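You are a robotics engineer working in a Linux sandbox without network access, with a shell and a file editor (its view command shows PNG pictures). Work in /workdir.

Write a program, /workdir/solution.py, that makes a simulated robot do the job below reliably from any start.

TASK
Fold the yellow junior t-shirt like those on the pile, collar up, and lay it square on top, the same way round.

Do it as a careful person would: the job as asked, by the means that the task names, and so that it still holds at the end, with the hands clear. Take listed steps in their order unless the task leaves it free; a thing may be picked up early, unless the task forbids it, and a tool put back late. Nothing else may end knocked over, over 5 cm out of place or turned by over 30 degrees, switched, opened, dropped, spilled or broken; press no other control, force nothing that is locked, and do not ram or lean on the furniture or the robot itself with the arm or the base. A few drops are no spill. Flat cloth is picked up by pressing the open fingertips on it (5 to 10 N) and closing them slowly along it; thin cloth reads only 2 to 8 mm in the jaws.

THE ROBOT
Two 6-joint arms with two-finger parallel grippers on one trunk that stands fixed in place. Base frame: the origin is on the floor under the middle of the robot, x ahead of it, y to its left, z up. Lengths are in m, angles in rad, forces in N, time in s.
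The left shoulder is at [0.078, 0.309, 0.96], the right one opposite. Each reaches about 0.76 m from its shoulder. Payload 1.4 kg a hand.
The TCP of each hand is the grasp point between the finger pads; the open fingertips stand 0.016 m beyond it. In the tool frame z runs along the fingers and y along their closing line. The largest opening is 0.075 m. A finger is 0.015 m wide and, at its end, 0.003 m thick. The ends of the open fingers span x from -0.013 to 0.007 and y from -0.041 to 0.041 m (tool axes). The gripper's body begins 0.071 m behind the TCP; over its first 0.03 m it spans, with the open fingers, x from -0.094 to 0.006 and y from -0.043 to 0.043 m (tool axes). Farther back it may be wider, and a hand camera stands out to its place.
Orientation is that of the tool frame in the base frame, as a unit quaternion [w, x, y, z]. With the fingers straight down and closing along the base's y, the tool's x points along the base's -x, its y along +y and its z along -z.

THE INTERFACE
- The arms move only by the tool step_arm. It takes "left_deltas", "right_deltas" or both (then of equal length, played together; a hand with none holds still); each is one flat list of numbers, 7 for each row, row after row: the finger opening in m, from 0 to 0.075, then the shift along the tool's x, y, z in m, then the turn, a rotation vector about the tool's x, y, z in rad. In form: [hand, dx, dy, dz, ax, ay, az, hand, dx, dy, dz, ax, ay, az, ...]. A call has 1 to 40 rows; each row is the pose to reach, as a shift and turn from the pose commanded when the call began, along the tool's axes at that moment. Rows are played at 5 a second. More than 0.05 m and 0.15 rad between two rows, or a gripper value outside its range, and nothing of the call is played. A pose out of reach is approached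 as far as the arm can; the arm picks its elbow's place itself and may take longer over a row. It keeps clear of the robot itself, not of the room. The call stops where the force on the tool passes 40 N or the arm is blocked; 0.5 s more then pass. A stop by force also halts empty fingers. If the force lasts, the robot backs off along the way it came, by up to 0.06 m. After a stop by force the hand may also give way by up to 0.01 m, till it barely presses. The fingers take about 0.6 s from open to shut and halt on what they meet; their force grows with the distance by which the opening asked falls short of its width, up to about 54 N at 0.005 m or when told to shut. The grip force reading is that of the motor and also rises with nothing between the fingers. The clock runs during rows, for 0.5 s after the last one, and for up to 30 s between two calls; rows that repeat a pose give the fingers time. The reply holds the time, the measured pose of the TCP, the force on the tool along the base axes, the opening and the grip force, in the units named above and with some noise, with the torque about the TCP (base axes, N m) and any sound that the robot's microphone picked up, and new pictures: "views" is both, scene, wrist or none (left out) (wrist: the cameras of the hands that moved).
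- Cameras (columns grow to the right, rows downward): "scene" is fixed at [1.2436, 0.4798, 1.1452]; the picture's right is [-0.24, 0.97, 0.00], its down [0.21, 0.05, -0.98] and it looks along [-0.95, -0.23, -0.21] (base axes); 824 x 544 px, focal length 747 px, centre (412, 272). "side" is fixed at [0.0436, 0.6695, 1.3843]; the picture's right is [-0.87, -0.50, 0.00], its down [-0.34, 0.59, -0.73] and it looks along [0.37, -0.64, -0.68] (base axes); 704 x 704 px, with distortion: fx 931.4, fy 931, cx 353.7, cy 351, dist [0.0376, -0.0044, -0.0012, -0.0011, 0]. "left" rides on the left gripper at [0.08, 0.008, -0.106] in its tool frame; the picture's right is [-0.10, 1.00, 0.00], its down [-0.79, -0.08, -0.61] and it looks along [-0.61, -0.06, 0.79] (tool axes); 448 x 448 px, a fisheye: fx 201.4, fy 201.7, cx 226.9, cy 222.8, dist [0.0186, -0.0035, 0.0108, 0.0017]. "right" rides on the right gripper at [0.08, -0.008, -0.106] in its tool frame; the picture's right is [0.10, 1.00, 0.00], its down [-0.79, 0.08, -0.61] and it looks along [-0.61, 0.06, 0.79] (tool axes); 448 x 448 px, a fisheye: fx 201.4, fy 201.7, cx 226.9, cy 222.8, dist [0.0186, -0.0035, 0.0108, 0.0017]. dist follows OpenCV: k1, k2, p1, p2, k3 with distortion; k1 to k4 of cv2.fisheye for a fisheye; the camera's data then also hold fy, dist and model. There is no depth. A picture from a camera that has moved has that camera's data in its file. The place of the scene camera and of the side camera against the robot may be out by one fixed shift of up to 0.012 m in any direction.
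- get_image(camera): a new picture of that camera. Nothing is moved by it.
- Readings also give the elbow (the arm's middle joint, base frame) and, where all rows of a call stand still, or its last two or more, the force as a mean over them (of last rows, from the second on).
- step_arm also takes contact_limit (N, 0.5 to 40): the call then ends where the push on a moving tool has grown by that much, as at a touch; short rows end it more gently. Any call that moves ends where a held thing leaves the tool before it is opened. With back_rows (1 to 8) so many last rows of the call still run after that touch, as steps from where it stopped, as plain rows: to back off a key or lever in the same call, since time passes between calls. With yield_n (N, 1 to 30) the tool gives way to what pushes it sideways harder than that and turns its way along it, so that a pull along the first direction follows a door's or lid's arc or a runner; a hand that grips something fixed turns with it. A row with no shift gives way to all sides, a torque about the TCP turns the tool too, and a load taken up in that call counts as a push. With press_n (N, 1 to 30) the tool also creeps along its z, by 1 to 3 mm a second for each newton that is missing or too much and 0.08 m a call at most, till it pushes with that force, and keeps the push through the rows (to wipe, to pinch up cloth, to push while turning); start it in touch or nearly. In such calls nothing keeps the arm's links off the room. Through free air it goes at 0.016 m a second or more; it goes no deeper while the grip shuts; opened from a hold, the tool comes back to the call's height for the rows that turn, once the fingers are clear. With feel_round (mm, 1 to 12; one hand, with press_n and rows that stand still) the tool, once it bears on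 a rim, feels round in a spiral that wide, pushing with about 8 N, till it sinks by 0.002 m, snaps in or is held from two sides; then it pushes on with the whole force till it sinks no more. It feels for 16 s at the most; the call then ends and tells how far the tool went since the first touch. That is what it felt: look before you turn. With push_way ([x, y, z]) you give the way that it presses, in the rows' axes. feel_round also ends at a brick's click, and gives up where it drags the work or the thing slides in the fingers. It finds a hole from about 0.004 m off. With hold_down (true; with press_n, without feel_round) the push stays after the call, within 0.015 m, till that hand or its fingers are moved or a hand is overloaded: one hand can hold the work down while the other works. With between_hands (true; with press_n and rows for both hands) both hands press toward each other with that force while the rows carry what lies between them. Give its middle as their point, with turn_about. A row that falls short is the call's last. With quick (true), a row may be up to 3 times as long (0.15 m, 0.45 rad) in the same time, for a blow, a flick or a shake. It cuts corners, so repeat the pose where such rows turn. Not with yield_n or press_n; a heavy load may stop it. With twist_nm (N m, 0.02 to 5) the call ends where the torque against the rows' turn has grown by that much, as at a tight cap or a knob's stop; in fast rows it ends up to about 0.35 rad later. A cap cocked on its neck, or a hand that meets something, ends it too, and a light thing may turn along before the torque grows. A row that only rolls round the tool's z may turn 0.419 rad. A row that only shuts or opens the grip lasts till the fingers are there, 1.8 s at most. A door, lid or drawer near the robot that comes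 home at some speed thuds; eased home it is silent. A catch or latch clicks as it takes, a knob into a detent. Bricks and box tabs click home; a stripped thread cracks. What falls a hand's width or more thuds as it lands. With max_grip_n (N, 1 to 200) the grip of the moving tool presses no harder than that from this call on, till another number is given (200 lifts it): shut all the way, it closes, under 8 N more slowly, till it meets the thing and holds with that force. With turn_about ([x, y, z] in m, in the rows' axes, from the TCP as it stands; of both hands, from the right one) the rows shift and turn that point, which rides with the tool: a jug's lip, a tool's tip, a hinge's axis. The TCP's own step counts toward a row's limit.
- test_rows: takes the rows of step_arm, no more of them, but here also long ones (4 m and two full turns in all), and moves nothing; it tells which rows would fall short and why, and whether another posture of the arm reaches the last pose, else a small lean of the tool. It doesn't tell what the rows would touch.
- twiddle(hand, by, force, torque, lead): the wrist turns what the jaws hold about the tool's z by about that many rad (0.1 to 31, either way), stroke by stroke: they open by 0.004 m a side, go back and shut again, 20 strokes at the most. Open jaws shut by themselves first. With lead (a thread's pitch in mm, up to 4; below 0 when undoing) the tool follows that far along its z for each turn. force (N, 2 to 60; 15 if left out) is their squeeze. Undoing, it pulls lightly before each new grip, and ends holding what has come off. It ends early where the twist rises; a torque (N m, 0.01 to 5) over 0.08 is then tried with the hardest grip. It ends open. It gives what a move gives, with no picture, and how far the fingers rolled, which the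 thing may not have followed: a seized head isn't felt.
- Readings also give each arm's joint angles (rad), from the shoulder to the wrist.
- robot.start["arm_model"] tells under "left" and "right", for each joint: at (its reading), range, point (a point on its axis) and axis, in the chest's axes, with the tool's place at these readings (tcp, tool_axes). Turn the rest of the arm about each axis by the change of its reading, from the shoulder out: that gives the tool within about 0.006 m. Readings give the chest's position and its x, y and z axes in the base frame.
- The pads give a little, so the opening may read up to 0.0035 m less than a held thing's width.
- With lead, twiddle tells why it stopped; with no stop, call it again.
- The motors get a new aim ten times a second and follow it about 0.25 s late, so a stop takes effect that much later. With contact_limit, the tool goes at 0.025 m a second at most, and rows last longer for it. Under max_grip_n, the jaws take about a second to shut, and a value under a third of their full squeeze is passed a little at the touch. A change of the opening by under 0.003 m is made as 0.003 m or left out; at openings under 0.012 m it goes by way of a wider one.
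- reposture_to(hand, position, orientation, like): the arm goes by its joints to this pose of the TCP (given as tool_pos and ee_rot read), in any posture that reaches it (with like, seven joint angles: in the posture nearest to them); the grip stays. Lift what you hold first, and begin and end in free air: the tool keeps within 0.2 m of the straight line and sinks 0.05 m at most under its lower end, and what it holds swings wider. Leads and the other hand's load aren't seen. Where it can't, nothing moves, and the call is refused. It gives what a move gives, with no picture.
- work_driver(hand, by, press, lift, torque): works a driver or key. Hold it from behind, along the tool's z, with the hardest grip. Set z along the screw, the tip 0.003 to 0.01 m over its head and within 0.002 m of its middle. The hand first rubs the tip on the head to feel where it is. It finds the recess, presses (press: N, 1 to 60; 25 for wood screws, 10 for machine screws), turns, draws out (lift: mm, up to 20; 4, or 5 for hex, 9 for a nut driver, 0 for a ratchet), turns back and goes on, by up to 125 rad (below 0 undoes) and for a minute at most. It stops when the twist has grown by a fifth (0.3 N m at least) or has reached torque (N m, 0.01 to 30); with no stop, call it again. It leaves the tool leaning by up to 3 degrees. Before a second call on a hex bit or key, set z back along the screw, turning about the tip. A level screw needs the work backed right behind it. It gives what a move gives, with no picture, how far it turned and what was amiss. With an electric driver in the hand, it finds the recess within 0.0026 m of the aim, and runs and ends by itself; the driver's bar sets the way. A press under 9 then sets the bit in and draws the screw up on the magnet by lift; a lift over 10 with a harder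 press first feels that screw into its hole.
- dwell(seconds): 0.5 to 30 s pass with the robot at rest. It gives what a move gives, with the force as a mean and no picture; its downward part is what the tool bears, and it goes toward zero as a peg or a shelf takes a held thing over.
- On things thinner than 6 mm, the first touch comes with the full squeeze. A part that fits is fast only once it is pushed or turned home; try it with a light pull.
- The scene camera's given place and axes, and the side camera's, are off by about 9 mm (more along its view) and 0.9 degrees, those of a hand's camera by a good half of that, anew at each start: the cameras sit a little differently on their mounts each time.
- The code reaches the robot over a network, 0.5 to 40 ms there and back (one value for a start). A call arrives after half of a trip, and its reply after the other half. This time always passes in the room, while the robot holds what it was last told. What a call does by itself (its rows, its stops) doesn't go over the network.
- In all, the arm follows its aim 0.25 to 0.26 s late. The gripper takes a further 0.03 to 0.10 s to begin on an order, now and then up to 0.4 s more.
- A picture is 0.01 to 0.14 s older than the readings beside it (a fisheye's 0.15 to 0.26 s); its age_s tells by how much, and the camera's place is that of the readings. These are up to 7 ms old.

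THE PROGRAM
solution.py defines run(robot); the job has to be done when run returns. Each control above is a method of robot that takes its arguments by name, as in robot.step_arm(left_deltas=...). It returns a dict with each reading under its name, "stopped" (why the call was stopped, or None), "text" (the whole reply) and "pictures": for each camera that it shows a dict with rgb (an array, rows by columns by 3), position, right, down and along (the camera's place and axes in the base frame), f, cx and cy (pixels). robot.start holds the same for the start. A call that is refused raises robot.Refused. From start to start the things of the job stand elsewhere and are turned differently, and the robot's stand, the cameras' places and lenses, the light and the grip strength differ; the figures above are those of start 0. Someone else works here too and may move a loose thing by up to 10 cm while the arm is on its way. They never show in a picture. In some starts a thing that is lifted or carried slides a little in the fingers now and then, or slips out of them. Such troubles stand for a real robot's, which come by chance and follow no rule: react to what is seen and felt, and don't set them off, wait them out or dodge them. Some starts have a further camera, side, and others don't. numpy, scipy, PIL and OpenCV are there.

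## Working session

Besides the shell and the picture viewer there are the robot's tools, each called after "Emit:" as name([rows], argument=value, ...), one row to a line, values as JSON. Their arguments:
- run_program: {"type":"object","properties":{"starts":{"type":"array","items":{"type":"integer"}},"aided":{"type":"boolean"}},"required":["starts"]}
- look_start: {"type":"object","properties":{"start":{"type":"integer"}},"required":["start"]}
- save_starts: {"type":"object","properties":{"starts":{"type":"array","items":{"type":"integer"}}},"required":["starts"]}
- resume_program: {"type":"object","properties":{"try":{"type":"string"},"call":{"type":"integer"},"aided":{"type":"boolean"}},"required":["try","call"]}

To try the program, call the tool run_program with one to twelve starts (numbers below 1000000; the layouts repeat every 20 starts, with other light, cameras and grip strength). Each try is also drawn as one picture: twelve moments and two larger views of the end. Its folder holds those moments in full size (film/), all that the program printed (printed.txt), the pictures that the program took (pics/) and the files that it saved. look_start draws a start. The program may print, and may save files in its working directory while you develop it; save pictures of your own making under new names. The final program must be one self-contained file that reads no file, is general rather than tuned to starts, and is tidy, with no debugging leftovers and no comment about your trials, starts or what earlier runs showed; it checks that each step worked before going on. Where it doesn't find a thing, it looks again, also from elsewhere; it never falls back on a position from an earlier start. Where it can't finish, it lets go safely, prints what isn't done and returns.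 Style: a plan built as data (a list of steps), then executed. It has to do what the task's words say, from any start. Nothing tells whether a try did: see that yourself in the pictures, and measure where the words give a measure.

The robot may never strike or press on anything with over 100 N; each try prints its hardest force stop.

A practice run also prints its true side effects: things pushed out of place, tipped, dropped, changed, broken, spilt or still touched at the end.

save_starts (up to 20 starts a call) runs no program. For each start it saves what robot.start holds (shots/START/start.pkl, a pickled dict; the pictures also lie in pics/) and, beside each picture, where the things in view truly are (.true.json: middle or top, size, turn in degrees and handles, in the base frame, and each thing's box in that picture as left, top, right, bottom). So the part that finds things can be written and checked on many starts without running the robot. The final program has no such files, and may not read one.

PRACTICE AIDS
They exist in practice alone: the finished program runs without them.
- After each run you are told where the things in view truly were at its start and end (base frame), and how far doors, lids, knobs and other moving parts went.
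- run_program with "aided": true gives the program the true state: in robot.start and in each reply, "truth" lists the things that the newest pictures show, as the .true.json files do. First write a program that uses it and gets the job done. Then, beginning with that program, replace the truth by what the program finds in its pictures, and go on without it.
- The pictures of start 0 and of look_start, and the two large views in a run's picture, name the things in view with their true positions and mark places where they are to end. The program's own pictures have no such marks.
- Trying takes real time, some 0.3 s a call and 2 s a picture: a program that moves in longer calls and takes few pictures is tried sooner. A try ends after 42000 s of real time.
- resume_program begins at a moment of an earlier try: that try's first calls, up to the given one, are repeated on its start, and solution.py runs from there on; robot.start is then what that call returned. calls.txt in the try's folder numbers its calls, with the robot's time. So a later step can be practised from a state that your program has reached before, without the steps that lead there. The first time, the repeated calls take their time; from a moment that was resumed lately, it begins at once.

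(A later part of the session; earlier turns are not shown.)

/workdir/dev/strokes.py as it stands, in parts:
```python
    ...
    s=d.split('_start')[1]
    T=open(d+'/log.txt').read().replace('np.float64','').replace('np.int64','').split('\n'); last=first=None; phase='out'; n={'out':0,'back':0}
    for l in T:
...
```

View /workdir/v/s.png

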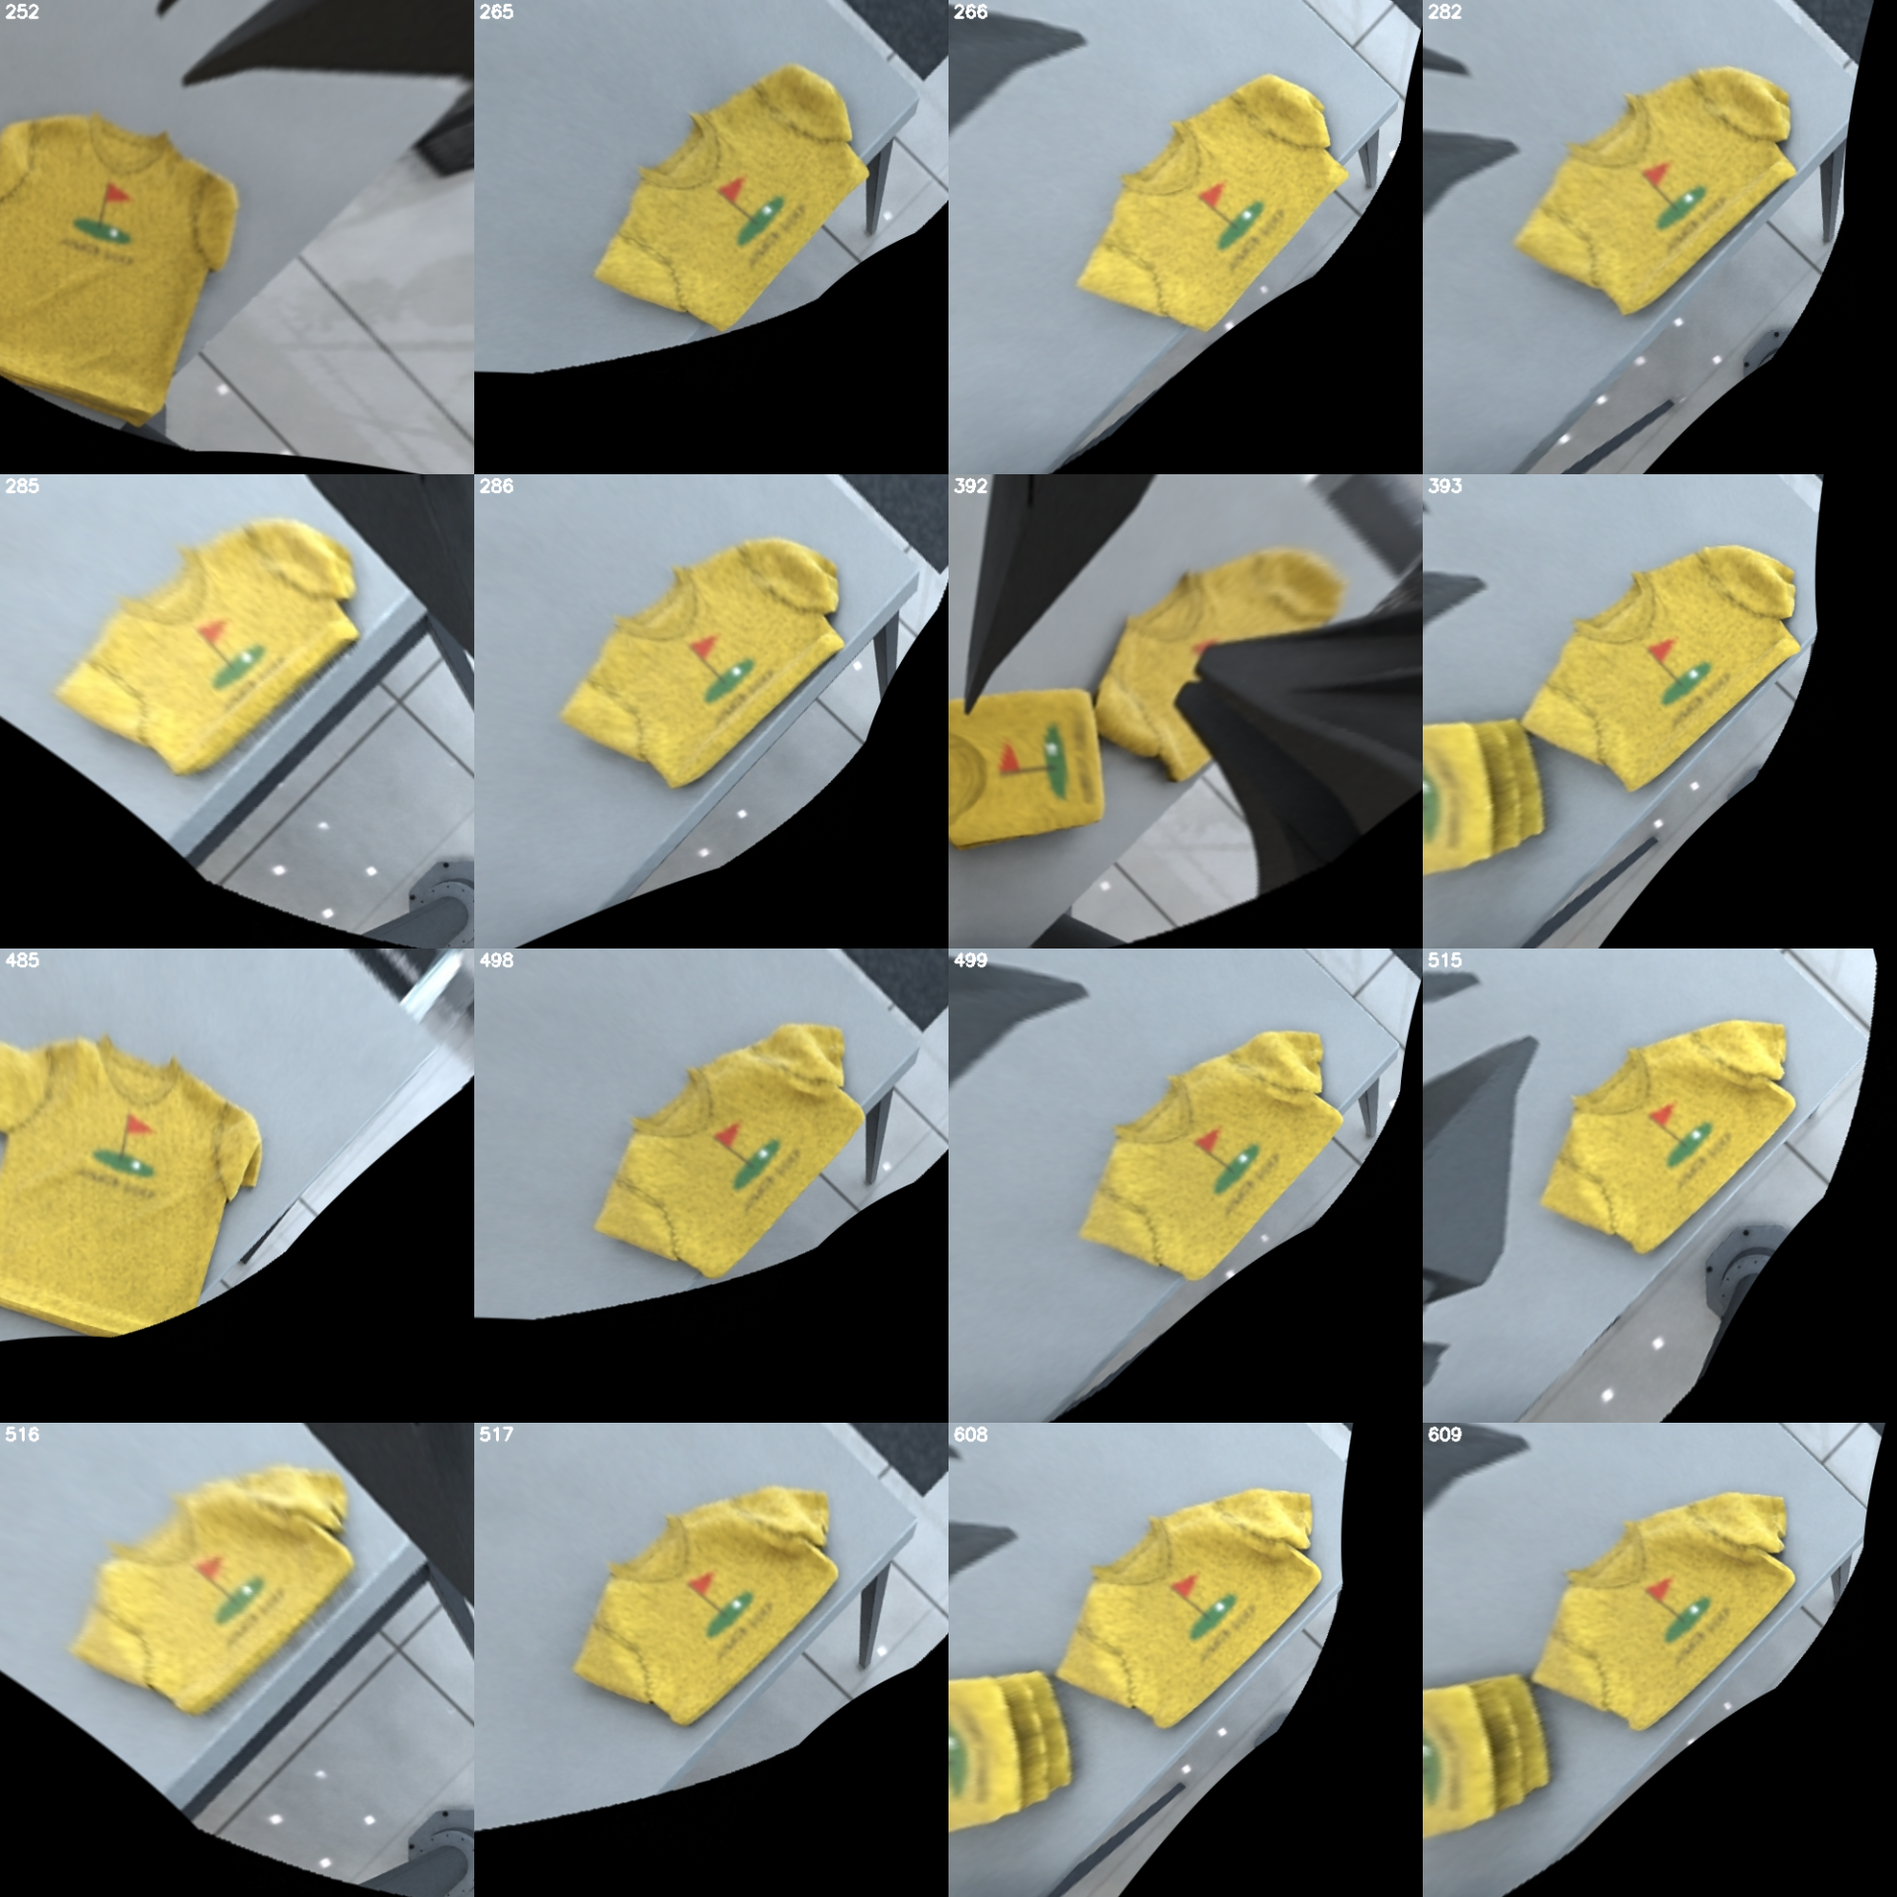

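```bash
cd /workdir; for d in runs/129_start* runs/124_start400 runs/111_start4[246]0 runs/109_start300; do echo $d; grep "^   half\|^   unborne\|SETBACK" $d/log.txt 2>/dev/null | sed 's/np.float64//g; s/Place(middle=array//; s/\(\.[0-9][0-9][0-9]\)[0-9]*/\1/g' | cut -c1-200; done; cat src/d_find.py
```

```text
runs/129_start500
   unborne ([0.561, 0.01 , 0.   ]), heading=(0.596)) 0.040
   unborne ([0.597, 0.045, 0.   ]), heading=(0.737)) 0.0
   half ([0.597, 0.043, 0.   ]), heading=(0.987)) -0.155 0.119 ((-0.163), (0.119)) 0.999
>> SETBACK Crumpled('the shirt is not folded in half')
>> SETBACK Setback('a hand got too little cloth or too much')
   unborne ([0.562, 0.003, 0.   ]), heading=(0.900)) 0.042
   unborne ([0.584, 0.034, 0.   ]), heading=(1.030)) 0.014
   unborne ([0.593, 0.052, 0.   ]), heading=(0.652)) 0.0
   half ([0.593, 0.052, 0.   ]), heading=(0.653)) -0.120 0.106 ((-0.120), (0.106)) 1.0
runs/129_start503
>> SETBACK Setback('TEST: pinch treated as missed')
   half ([0.487, 0.051, 0.   ]), heading=(0.958)) -0.116 0.108 ((-0.119), (0.108)) 1.0
runs/129_start504
   half ([0.428, 0.206, 0.   ]), heading=(1.164)) -0.120 0.111 ((-0.120), (0.111)) 1.0
runs/129_start506
   half ([0.428, 0.164, 0.   ]), heading=(1.170)) -0.119 0.113 ((-0.122), (0.113)) 1.0
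runs/129_start516
>> SETBACK Setback('TEST: pinch treated as missed')
   half ([0.492, 0.059, 0.   ]), heading=(0.992)) -0.125 0.112 ((-0.125), (0.112)) 1.0
runs/129_start517
>> SETBACK Setback('TEST: pinch treated as missed')
   half ([0.507, 0.081, 0.   ]), heading=(0.976)) -0.124 0.111 ((-0.124), (0.111)) 1.0
runs/129_start518
   half ([0.422, 0.149, 0.   ]), heading=(1.178)) -0.134 0.115 ((-0.134), (0.115)) 1.0
runs/129_start520
>> SETBACK Setback('TEST: pinch treated as missed')
   unborne ([0.553, 0.003, 0.   ]), heading=(0.832)) 0.038
   unborne ([0.577, 0.037, 0.   ]), heading=(0.642)) 0.002
   half ([0.577, 0.036, 0.   ]), heading=(0.635)) -0.122 0.108 ((-0.123), (0.108)) 1.0
runs/129_start524
>> SETBACK Setback('TEST: pinch treated as missed')
   half ([0.438, 0.22 , 0.   ]), heading=(1.157)) -0.123 0.112 ((-0.123), (0.112)) 1.0
runs/129_start526
>> SETBACK Setback('TEST: pinch treated as missed')
   half ([0.423, 0.154, 0.   ]), heading=(1.342)) -0.122 0.109 ((-0.124), (0.109)) 1.0
runs/129_start538
   half ([0.413, 0.169, 0.   ]), heading=(1.135)) -0.131 0.112 ((-0.131), (0.112)) 1.0
runs/129_start540
>> SETBACK Setback('TEST: pinch treated as missed')
   unborne ([0.56 , 0.002, 0.   ]), heading=(0.849)) 0.034
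   unborne ([0.585, 0.039, 0.   ]), heading=(0.724)) 0.0
   half ([0.585, 0.038, 0.   ]), heading=(0.717)) -0.122 0.111 ((-0.123), (0.111)) 1.0
runs/124_start400
>> SETBACK Setback('a hand got too little cloth or too much')
   unborne ([0.558, 0.008, 0.   ]), heading=(0.771)) 0.021
   unborne ([0.573, 0.039, 0.   ]), heading=(0.967)) 0.003
   half ([0.573, 0.039, 0.   ]), heading=(0.975)) -0.142 0.117 ((-0.150), (0.117)) 1.0
>> SETBACK Crumpled('the shirt is not folded in half')
   unborne ([0.558, 0.003, 0.   ]), heading=(0.692)) 0.031
   unborne ([0.593, 0.034, 0.   ]), heading=(0.788)) 0.0
   half ([0.594, 0.032, 0.   ]), heading=(0.777)) -0.122 0.108 ((-0.122), (0.108)) 1.0
runs/111_start420
>> SETBACK Setback('a move ended early (stopped in row 3 (right hand): the held thing left the tool; the commanded pose is now the measured one)')
   unborne ([ 0.556, -0.001,  0.   ]), heading=(0.891)) 0.047
   unborne ([0.584, 0.043, 0.   ]), heading=(0.660)) 0.0
   half ([0.584, 0.042, 0.   ]), heading=(0.645)) -0.121 0.105 ((-0.121), (0.105)) 1.0
runs/111_start440
   unborne ([0.561, 0.007, 0.   ]), heading=(0.610)) 0.039
   unborne ([0.593, 0.046, 0.   ]), heading=(0.757)) 0.0
   half ([0.594, 0.044, 0.   ]), heading=(0.737)) -0.136 0.110 ((-0.136), (0.110)) 1.0
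runs/111_start460
   unborne ([0.536, 0.04 , 0.   ]), heading=(0.955)) 0.044
   unborne ([0.56, 0.09, 0.  ]), heading=(0.734)) 0.0
   half ([0.56 , 0.088, 0.   ]), heading=(0.723)) -0.121 0.111 ((-0.123), (0.111)) 1.0
runs/109_start300
   half ([0.558, 0.022, 0.   ]), heading=(0.912)) -0.146 0.119 ((-0.154), (0.119)) 0.998
>> SETBACK Crumpled('the shirt is not folded in half')
   half ([0.562, 0.017, 0.   ]), heading=(0.843)) -0.140 0.112 ((-0.145), (0.112)) 1.0
# ---------------------------------------------------------------- finding things

def disc(radius):
    return np.hypot(*np.mgrid[-radius:radius + 1, -radius:radius + 1]) < radius + 0.5


class Plot:
    """A square grid on the table, for pictures from above."""

    def __init__(self, middle, reach, cell):
        self.middle, self.cell = at(middle, 0), cell
        steps = np.arange(-reach, reach + cell / 2, cell)
        self.points = self.middle + np.stack(np.meshgrid(steps, steps, [0.0], indexing="ij"), -1)[:, :, 0]

    def seen(self, views, images, z):
        """Each view's image on the level z; not a number where that view is blocked."""
        points = self.points + z * UP
        return np.array([np.where(view.sample(view.clear, points) > 0.99, view.sample(image, points), np.nan)
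                         for view, image in zip(views, images)])

    def cloth(self, views, z):
        """The cells on the level z that look yellow from everywhere."""
        seen = self.seen(views, [view.yellow for view in views], z)
        return (seen > 0.5).any(0) & ~(seen <= 0.5).any(0)


class Outline:
    """The convex outline of points on the table."""

    def __init__(self, points):
        self.edges = ConvexHull(np.asarray(points)[:, :2]).equations

    def depth(self, points):
        """How far points lie inside; below zero, outside."""
        return -(points[..., :2] @ self.edges[:, :2].T + self.edges[:, 2]).max(-1)


def find_table(views, pile):
    """The table top: the rectangle round the area about the shirts that looks smooth from all sides."""
    plot = Plot(pile, 1.0, 0.005)
    logs = plot.seen(views, [np.log(view.rgb.mean(-1) + 8) for view in views], TABLE)
    slopes = np.sort(np.hypot(*np.gradient(ndimage.gaussian_filter(logs, (0, 1, 1), truncate=2), axis=(1, 2))), 0)
    slope = np.take_along_axis(slopes, np.isfinite(slopes).sum(0)[None] // 2 % len(views), 0)[0]
    near, ahead = length(plot.points - plot.middle) < 0.45, plot.points[..., 0] > 0.17
    labels, _ = ndimage.label(ndimage.binary_opening(ahead & (slope < 3 * np.nanpercentile(slope[near], 20)), disc(6)))
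    top = labels == np.bincount(labels[near & (labels > 0)]).argmax()
    top |= plot.cloth(views, TABLE) & near & ahead & (length(plot.points - plot.middle) < 0.16)
    return Outline(cv2.boxPoints(cv2.minAreaRect(plot.points[top][:, :2].astype(np.float32))))


def rectangle(place, back, front, half_width):
    """Points round a rectangle about a place, or about many."""
    along, across = combinations([back, (back + front) / 2, front], [-half_width, 0, half_width])
    offsets = np.column_stack([along, across, np.zeros(9)])
    return np.asarray(place.middle)[..., None, :] + offsets @ turn(2, -np.asarray(place.heading))


def pile_points(place):
    return rectangle(place, -HALF[0], *HALF)


Print = namedtuple("Print", "view flag green")  # a view, and the pixels of the flag and of the green under it


def blobs(view, mask, z, least, most):
    """The pixels that show the middles of the mask's patches whose area on the level z fits."""
    labels, count = ndimage.label(mask)
    rim = ndimage.binary_dilation(~view.clear, iterations=3)
    for label, box in enumerate(ndimage.find_objects(labels), 1):
        rows, columns = np.array(np.nonzero(labels[box] == label)) + [[box[0].start], [box[1].start]]
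        if len(rows) >= 6 and not rim[rows, columns].any():
            pixels = np.column_stack([columns, rows])
            points = view.ground(pixels, z)
            areas = abs(np.cross(view.ground(pixels + [1, 0], z) - points, view.ground(pixels + [0, 1], z) - points)[:, 2])
            if least < areas.sum() < most:
                yield view.pixels(areas @ points / areas.sum())


def prints(views, z, near, within):
    """Every sight of the shirts' print near a spot, taken to lie on the level z."""
    found = []
    for view in views:
        green = ndimage.binary_fill_holes(ndimage.binary_closing(view.green))
        greens = list(blobs(view, green, z, 0.0011, 0.0035))
        for flag in blobs(view, view.red, z, 0.0002, 0.0016):
            point = view.ground(flag, z)
            found += [Print(view, flag, spot) for spot in greens
                      if 0.046 < length(point - view.ground(spot, z)) < 0.07 and length(point - at(near, z)) < within]
    return found


def place_of(sights, z):
    """Where a folded shirt lies, from sights of its print; near sights count most."""
    flags, greens = (np.array([sight.view.ground(sight[part], z) for sight in sights]) for part in (1, 2))
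    weights = np.linalg.norm(flags - [sight.view.position for sight in sights], axis=1) ** -4.0
    flag, green = (np.average(points, axis=0, weights=weights) for points in (flags, greens))
    heading = bearing(flag - green) - bearing(FLAG - GREEN)
    return Place(at(flag - turn(2, heading) @ FLAG, 0), wrap(heading))


def agreeing(sights, z):
    """The largest group of sights that show the print at one place."""
    flags = np.array([sight.view.ground(sight.flag, z) for sight in sights]).reshape(-1, 3)
    close = np.linalg.norm(flags[:, None] - flags, axis=-1) < 0.045
    return [sight for sight, member in zip(sights, max(close, key=sum, default=[])) if member]


def relief(views, plot):
    """The height of the cloth on the pile: for each cell, the level on which the views' shading agrees best."""
    levels = PILE_TOP + np.arange(-0.016, 0.07, 0.002)
    shades = [np.log(view.rgb[..., :2].mean(-1) + 8) for view in views]
    scores = []
    for z in levels:
        points, patterns = plot.points + z * UP, []
        for view, shade in zip(views, shades):
            pattern = view.sample(shade, points)
            pattern -= ndimage.gaussian_filter(pattern, 2)
            patterns.append(view.sample(view.yellow, points) * pattern / np.sqrt(ndimage.gaussian_filter(pattern ** 2, 2) + 1e-5))
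        scores.append(np.sum(patterns, 0) ** 2 - np.sum(np.square(patterns), 0))
    scores = ndimage.gaussian_filter(np.array(scores), (0.8, 2.5, 2.5))
    heights = np.where(scores.max(0) > 1.4, levels[scores.argmax(0)], levels[0])
    return ndimage.grey_opening(ndimage.median_filter(heights, 7), footprint=disc(4))


def bulges(views, pile):
    """The spots where the shirt on the pile stands up, the highest first."""
    plot = Plot(pile.middle, 0.17, 0.002)
    excess = np.maximum(0, relief(views, plot) - PILE_TOP - 0.031)
    excess = ndimage.gaussian_filter(excess, 2) * (excess > 0) * (Outline(pile_points(pile)).depth(plot.points) > 0.012)
    spots = []
    while excess.any():
        spots.append(plot.points[np.unravel_index(excess.argmax(), excess.shape)])
        excess[length(plot.points - spots[-1]) < 0.045] = 0
    return spots


def rim(plot, cloth, step=0.002):
    """Evenly spaced points round the largest patch, anticlockwise, as complex numbers."""
    cells = max(cv2.findContours(cloth.astype(np.uint8), cv2.RETR_EXTERNAL, cv2.CHAIN_APPROX_NONE)[0], key=len)[:, 0]
    points = ndimage.gaussian_filter1d(plot.points[cells[:, 1], cells[:, 0]] @ [1, 1j, 0], 1, mode="wrap")
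    points = np.r_[points, points[0]]
    way = np.r_[0, np.cumsum(abs(np.diff(points)))]
    return np.interp(np.arange(0, way[-1], step), way, points)


def flat(number):
    """The point or direction on the table that a complex number stands for."""
    return np.stack([number.real, number.imag, 0 * number.real], -1)


def right_angles(points, step=0.002):
    """Where a rim makes a clean right angle: the corner, the ways of its long and short leg, and the misfit."""
    found = []
    for points, left in ((points, 1j), (points[::-1], -1j)):
        offsets = np.arange(-32, 20)
        ideal = np.where(offsets < 0, 1, left) * offsets * step
        parts = points[(np.arange(len(points))[:, None] + offsets) % len(points)]
        ways = np.exp(1j * np.angle(parts @ (ideal - ideal.mean()).conj()))
        corners = parts.mean(1) - ways * ideal.mean()
        misfits = np.sqrt((abs(parts - corners[:, None] - ways[:, None] * ideal) ** 2).mean(1))
        best = (misfits == ndimage.minimum_filter1d(misfits, 21, mode="wrap")) & (misfits < 0.003)
        found += zip(corners[best], -ways[best], left * ways[best], misfits[best])
    return found


class Shape:
    """The loose shirt as seen from above."""

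    def __init__(self, views, plot, table, pile):
        self.plot, self.table = plot, table
        room = (table.depth(plot.points) > -0.06) & (Outline(pile_points(pile)).depth(plot.points) < -0.012)
        labels, _ = ndimage.label(ndimage.binary_opening(plot.cloth(views, TABLE + 0.004) & room, disc(round(0.004 / plot.cell))))
        self.cloth = ndimage.binary_fill_holes(labels == 1 + np.bincount(labels.ravel(), minlength=2)[1:].argmax())
        self.area = self.cloth.sum() * plot.cell ** 2
        if self.area < 0.01:
            raise Setback("the loose shirt is not in sight")
        self.sights = ndimage.binary_dilation(self.cloth, iterations=25) & (
            plot.seen(views, [view.yellow for view in views], TABLE + 0.004) > 0.5)
        self.rim = rim(plot, self.cloth)
        self.middle = plot.points[self.cloth].mean(0)

    def cuff(self):
        """A corner that lies flat and looks square from most sides, and the ways of its long and short edge."""
        found = [angle for sight in self.sights if (sight & self.cloth).sum() > 700
                 for angle in right_angles(rim(self.plot, sight)) if abs(angle[0] - self.rim).min() < 0.018]
        if not found:
            return None
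        corners, longs, shorts, misfits = map(np.array, zip(*found))
        votes = ((abs(corners[:, None] - corners) < 0.02) & (abs(longs[:, None] - longs) < 0.3)
                 & (abs(shorts[:, None] - shorts) < 0.3)) / (1 + (misfits / 0.0012) ** 2)
        return [flat(np.average(part, weights=max(votes, key=sum))) for part in (corners, longs, shorts)]

    def end(self, heading):
        """The left and the right corner of the end that points against this heading."""
        points = flat(self.rim)
        along = points @ unit(heading)
        points = points[along < along.min() + 0.14]
        return [points[(points @ unit(heading + side * 0.75 * np.pi)).argmax()] for side in (1, -1)]

    def around(self, place):
        """The rim as seen from a place: ahead and to the left, as complex numbers."""
        return (self.rim - place.middle @ [1, 1j, 0]) * np.exp(-1j * place.heading)

    def squared(self, place):
        """The place, turned square to the shirt's straight edges behind it."""
        points = self.around(place)
        slants = np.angle((np.roll(points, 15) - np.roll(points, -15)) ** 4) / 4
        edges = (points.real < -0.06) & (abs(slants) < 0.3) & (self.table.depth(flat(self.rim)) > 0.015)
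        return Place(place.middle, place.heading + (np.median(slants[edges]) if edges.any() else 0))

    def span(self, place, band):
        """How far the shirt reaches back and ahead along a band through a place."""
        points = self.around(place)
        points = points[abs(points.imag) < band].real
        return (points.min(), points.max()) if len(points) else (0.0, 0.0)

    def covers(self, place, back, front, half_width):
        """The share that the shirt covers of a rectangle about a place, as far as that is on the table."""
        inside = Outline(rectangle(place, back, front, half_width)).depth(self.plot.points) > 0
        return self.cloth[inside & (self.table.depth(self.plot.points) > 0.015)].mean()

    def outermost(self, heading):
        points = flat(self.rim)
        return points[(points @ unit(heading)).argmax()]

    def outline(self):
        return Outline([self.outermost(way) for way in rad(np.arange(0, 360, 30))])

    def farthest(self, point):
        points = flat(self.rim)
        return points[length(points - point).argmax()]
```

```bash
cd /workdir; cat dev/devrun.py | head -150; ls dev; cat dev/ed.py; cat dev/build.py
```

```text
"""dev only: checkpoints and logging around the job"""
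import sys,os,glob,pickle,copyreg,time,traceback; sys.path.insert(0,'/workdir/dev')
import main
from main import *
from spy import Spy,log
np.set_printoptions(precision=3,suppress=True,linewidth=200)
def P(p): return '(%.3f %.3f %.0f)'%(*p.middle[:2],np.degrees(wrap(p.heading)))
def truth(job):
    T=job.motion.robot.truth or []
    sh=[t for t in T if t['name'].startswith('yellow')]; pl=sorted([t for t in T if t['name'].startswith('folded')],key=lambda t:-t['centre'][2])
    return (sh[0] if sh else None),(Place(at(pl[0]['centre'],0),rad(pl[0]['yaw']+90)) if pl else None)
class Pk(pickle.Pickler):
    def __init__(s,f,keep): super().__init__(f); s.keep=keep
    def reducer_override(s,o):
        if isinstance(o,Spy): return (type(None),())
        if isinstance(o,View) and not any(o is k for k in s.keep): return (copyreg._reconstructor,(View,object,None),{k:v for k,v in o.__dict__.items() if k not in('rgb','clear','yellow','red','green')})
        return NotImplemented
def key(r): return '%.1f_%.3f_%.3f'%(r['clock'],r['left_tool_pos'][0],r['right_tool_pos'][1])
def save(job,tag,extra=None,keep=8):
    r=job.motion.reply; job.motion.reply={k:v for k,v in r.items() if k!='pictures'}
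    with open(f'ck_{tag}_{key(r)}.pkl','wb') as f: Pk(f,job.calibration.views[-keep:]).dump((job,extra,job.motion.robot.n,job.motion.robot.truth))
    job.motion.reply=r; log(f'== CK {tag} call {job.motion.robot.n} t={r["clock"]}')
def start(robot):
    spy=Spy(robot)
    if robot.start['clock']==0: return Job(spy),None
    s=os.getcwd().split('_start')[1]; c=[]
    for f in glob.glob(f'/workdir/runs/*_start{s}/ck_*.pkl'):
        t,x,y=map(float,f[:-4].split('_')[-3:]); c.append((abs(t-robot.start['clock'])*.002+abs(x-robot.start['left_tool_pos'][0])+abs(y-robot.start['right_tool_pos'][1]),-os.path.getmtime(f),f))
    d,_,f=min(c); job,extra,spy.n,_=pickle.load(open(f,'rb')); log('resumed',f,d)
    job.motion.robot=spy; job.motion.reply=robot.start
    return job,extra
def load(run,tag):
    f=sorted(glob.glob(f'/workdir/runs/{run}/ck_{tag}_*.pkl'),key=os.path.getmtime)[-1]; job,extra,n,T=pickle.load(open(f,'rb'))
    class R: truth=T
    for a in job.arms.values():
        if len(a.errors)==18: a.errors=np.r_[a.errors,0,0,0]; a.nominal_base=a.__dict__.pop('base')
    job.motion.robot=R; return job,extra
def L(job): return [(*t['centre'][:2],(t['yaw']+270)%360-180) for t in sorted([t for t in job.motion.robot.truth if t['name'].startswith('folded')],key=lambda t:-t['centre'][2])]
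def layers(job): return ' '.join('(%.3f %.3f %.0f)'%l for l in L(job))

def brief(job):
    sh,_=truth(job)
    return 'open %.2f hem %s sleeves %s neck %s'%(sh['lies_open'],*[np.array(sh['own_corners'])[k:k+2].tolist() for k in(0,2)],sh['neck'])+' corners %s top %s'%(sh['corners'],sh['top_z']) if sh else '-'
def hook(job,tag):
    if tag=='hang': job.motion.robot.get_image(camera='scene'); job.motion.robot.get_image(camera='right')
    elif tag=='setback': job.motion.robot.get_image(camera='scene'); return
    elif tag=='missed': snap(job.motion); job.motion.robot.get_image(camera='scene'); log('  truth',brief(job)); return
    elif tag=='pushed': log('  pile',P(job.pile),'true',layers(job)); return
    else: log('  truth',brief(job),'pile',P(job.pile),layers(job))
    job.count=getattr(job,'count',0)+1; save(job,tag+(str(job.count) if tag=='hang' else ''),keep=4)
Job.log=Motion.log=staticmethod(log); Job.hook=hook

def steps(job,*names):
    try:
        for n in names: log('>>',n); getattr(job,n)()
        log('>> done')
    except Exception as e:
        log('>> FAILED',repr(e),traceback.format_exc()[-600:])
    import resource; log('mem',resource.getrusage(0).ru_maxrss//1024,'cpu',round(time.process_time()))
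def number(): return int(os.getcwd().split('_start')[1].split('_')[0])

def go(job,first=0):
    job.__dict__.setdefault('failures',0)
    try: execute(job,first); log('>> done')
    except Exception as e: log('>> CRASH',repr(e),traceback.format_exc()[-900:])
    log('  final',brief(job),layers(job))

def snap(m):
    for c in HANDS: m.robot.get_image(camera=c)
def closeups():
    take,lg=Job.take,Motion.let_go
    def take2(s,*a,**k): take(s,*a,**k); snap(s.motion)
    def let_go(m,hands,*a): snap(m); lg(m,hands,*a); snap(m)
    Job.take=take2; Motion.let_go=let_go

def lay(job,path,film=False,speed=.11,width=.16,lean=20,**kw):
    """from the 'hang' checkpoint of the last fold"""
    m=job.motion; mid=(m.pose('left').tip+m.pose('right').tip)/2; u=unit(job.pile.heading)
    goal=Place(job.pile.middle+((mid-job.pile.middle)@u)*u,job.pile.heading)
    W=[waypoints(Laying(width,lean,PILE_TOP,[p[:3]],(0,0),0),crosswise(Place(goal.middle+(p[3] if len(p)>3 else 0)*u,goal.heading)))[0] for p in path]
    for part in ([[w] for w in W] if film else [W]):
        job.carry(part,speed=speed,exact=True,**kw)
        if film:
            m.robot.get_image(camera='scene')
            log('   at',*[np.round((m.arms[h].pose(m.reached(h)).tip-at(job.pile.middle,PILE_TOP))@turn(2,job.pile.heading-np.pi/2),3) for h in HANDS],*[np.round(np.degrees(np.arcsin(m.pose(h).frame[:,2]@unit(job.pile.heading-np.pi/2)))) for h in HANDS])
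    m.let_go(HANDS,.025); job.middle,job.top_print=job.pile.middle,(np.zeros(3),0.); job.inspect()
def runno(): return int(os.path.basename(os.getcwd()).split('_')[0])
def report(m,paths):
    for h,(p,f) in paths.items():
        w=bearing(p.tip[1]-p.tip[0]); T=[t for t in m.trace if t[0]==h]; e=np.array([t[1]-t[2] for t in T])
        W=bearing(np.array([f[max(1,min(k,5))] for k in range(7)])) if len(paths)==1 else np.full(7,w)
        ends=Pusher.FINGERTIPS@p.frame[3].T; lead=ends[(ends@unit(W[3])).argmax()]; z=p.frame[3][:,2]; I=lambda v:np.round(np.asarray(v)).astype(int).tolist()
        log('    how',dict(z=I(e[:6,2]*1e3),al=I((e*unit(W)).sum(1)[:6]*1e3),lead=I((lead[2]-ends[:,2].min())*1e3),tilt=I(np.degrees(np.arctan2(z@unit(W[3]),-z[2]))),lean=I(np.degrees(np.arctan2(z@unit(W[3]+np.pi/2),-z[2]))),cam=I(np.degrees(wrap(bearing(-p.frame[3][:,0]*-1)-W[3]))),end=I(T[5][1][:2]*1e3)))
Motion.report=report

def lay2(job,path=None,film=False,speed=.11,back=0.,**kw):
    """from the 'hang' checkpoint of the last fold, with the stops after the first"""
    m=job.motion; mid=(m.pose('left').tip+m.pose('right').tip)/2; u=unit(job.pile.heading)
    goal=Place(job.pile.middle+((mid-job.pile.middle)@u-.005-back)*u,job.pile.heading)
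    W=waypoints(ON_PILE._replace(path=path or ON_PILE.path[1:],**kw),crosswise(goal))
    for part in ([[w] for w in W] if film else [W]):
        job.carry(part,speed=speed,exact=True)
        if film:
            m.robot.get_image(camera=film)
            log('   at',*[np.round((m.arms[h].pose(m.reached(h)).tip-at(job.pile.middle,PILE_TOP))@turn(2,job.pile.heading-np.pi/2),3) for h in HANDS],*[np.round(np.degrees(np.arcsin(m.pose(h).frame[:,2]@unit(job.pile.heading-np.pi/2)))) for h in HANDS])
    m.let_go(HANDS,.025); job.middle,job.top_print=job.pile.middle,(np.zeros(3),0.); job.inspect()

def hang_poses(place,z,width=.169,lean=(28,22),tilt=(45,45),twist=(0,0),dz=0.,skew=0.,roll=(0,0)):
    """hands over a place (heading = way the main panel faces); twist>0 turns the hand to the left"""
    P={}
    for i,h in enumerate(HANDS):
        s=1-2*i; p=abreast(at(place.middle,z+s*dz/2)+s*skew/2*unit(place.heading),place.heading,width,rad(lean[i]),rad(tilt[i]))[h]
        P[h]=Pose(p.tip,turn(2,rad(twist[i]))@p.frame@turn(2,-rad(roll[i])))
    return P
def angles(m,heading):
    out=[]
    for i,h in enumerate(HANDS):
        F=turn(2,heading).T@m.arms[h].pose(m.reached(h)).frame; z=F[:,2]; y=F[:,1]*np.sign(F[0,1]+F[2,1])
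        out.append('%s lean %.0f tilt %.0f ytw %.0f'%(h[0],np.degrees(np.arcsin(z[1]))*(2*i-1),np.degrees(np.arctan2(z[0],-z[2])),np.degrees(np.arcsin(y[1]))))
    return ' | '.join(out)+' w %.3f ten %.3f'%(length(m.tip('left')-m.tip('right')),m.tension())
def hangtest(job,place,z,variants,cams=('scene',)):
    m=job.motion
    for k,v in enumerate(variants):
        job.carry([hang_poses(place,z,**v)],exact=True,hold=4)
        for c in cams: m.robot.get_image(camera=c)
        log('  VAR',k,v,angles(m,place.heading))

def lay3(job,leans,path=None,speed=.11,cam='scene',film=()):
    """from the 'hang' checkpoint of the last fold, with (left,right) leans for each stop"""
    m=job.motion; mid=(m.pose('left').tip+m.pose('right').tip)/2; u=unit(job.pile.heading)
    goal=Place(job.pile.middle+((mid-job.pile.middle)@u-.005)*u,job.pile.heading); path=path or ON_PILE.path
    W=[waypoints(ON_PILE._replace(path=[p],lean=l),crosswise(goal))[0] for p,l in zip(path,leans)]
    job.carry(W[:1],exact=True,hold=3); m.robot.get_image(camera=cam); log('  HANG',angles(m,goal.heading-np.pi/2))
    for k,part in enumerate([[w] for w in W[1:]] if film else [W[1:]]):
        job.carry(part,speed=speed,exact=True)
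        for c in film or (): m.robot.get_image(camera=c)
        log('  VAR',k+1,{},angles(m,goal.heading-np.pi/2),*[np.round((m.tip(h)-at(job.pile.middle,PILE_TOP))@turn(2,job.pile.heading-np.pi/2)*1e3) for h in HANDS])
    m.let_go(HANDS,.025); job.middle,job.top_print=job.pile.middle,(np.zeros(3),0.); job.inspect()
__pycache__
arm.py
build.py
cache_cal.pkl
cal.py
cal2.py
devrun.py
driver.py
ed.py
film.py
film2.py
final.py
final_097.py
final_107.py
final_110.py
final_125.py
final_128.py
final_129.py
fitclash.py
fitclash2.py
flat.py
fx.py
geo.py
hang.py
hang2.py
hangs.py
hauls.py
heap.py
hem.py
judge.py
judge2.py
laid.py
last.py
lay.py
lays.py
lip.py
main.py
mkcache.py
multi.py
orth.py
raw.py
relief.py
shape.py
shear.py
show.py
spy.py
src_070
src_082
src_085
src_090
src_095
src_096
src_097
src_107
src_108
src_109
src_110
src_111
src_124
src_125
src_128
src_129
src_planJ
st.py
st2.py
stage.py
states.py
stiff.py
strokes.py
surv.py
t_a.py
t_all.py
t_along.py
t_along2.py
t_along3.py
t_b.py
t_cal.py
t_cal2.py
t_cal3.py
t_clasp.py
t_cuff.py
t_drag.py
t_edge.py
t_ext.py
t_far.py
t_far2.py
t_fp.py
t_grip.py
t_h.py
t_half.py
t_hang.py
t_heap.py
t_heap2.py
t_knock.py
t_lay.py
t_lay2.py
t_lean.py
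t_map.py
t_mask.py
t_pinch.py
t_pinch2.py
t_plan.py
t_pr.py
t_prior.py
t_reg.py
t_rel.py
t_sh2.py
t_side.py
t_size.py
t_tab.py
t_ten.py
t_tie.py
t_tip.py
t_top.py
t_tw.py
t_var.py
t_w.py
t_w2.py
t_w3.py
t_w4.py
t_w5.py
t_z.py
t_z2.py
t_z3.py
t_z5.py
t_z6.py
t_z7.py
t_z8.py
top.py
tops.py
zone.py
def sub(p,*pairs):
    p='/workdir/src/'+p; s=open(p).read()
    for a,b in zip(pairs[::2],pairs[1::2]):
        assert s.count(a)==1,(p,a,s.count(a))
        s=s.replace(a,b)
    open(p,'w').write(s)
def between(p,a,b,new):
    p='/workdir/src/'+p; s=open(p).read(); assert s.count(a)==1,(a,s.count(a)); i=s.index(a); j=s.index(b,i+1) if b else len(s)
    open(p,'w').write(s[:i]+new+s[j:])
"""join src/*.py into dev/main.py (with dev hooks) and dev/final.py (without)"""
import glob,re
s='\n\n'.join(open(f).read() for f in sorted(glob.glob('/workdir/src/*.py')))
open('/workdir/dev/main.py','w').write(s.replace("    number = 0\n    while number","    while number"))
s=s.replace('  # DEV\n\n\ndef execute','  # DEV\ndef execute')
s=''.join(l for l in s.splitlines(True) if not re.search(r'# DEV|(self|job)\.(log|hook)\(',l))
s=re.sub(r'(class \w+:\n)\n',r'\1',s)
open('/workdir/dev/final.py','w').write(s)
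```

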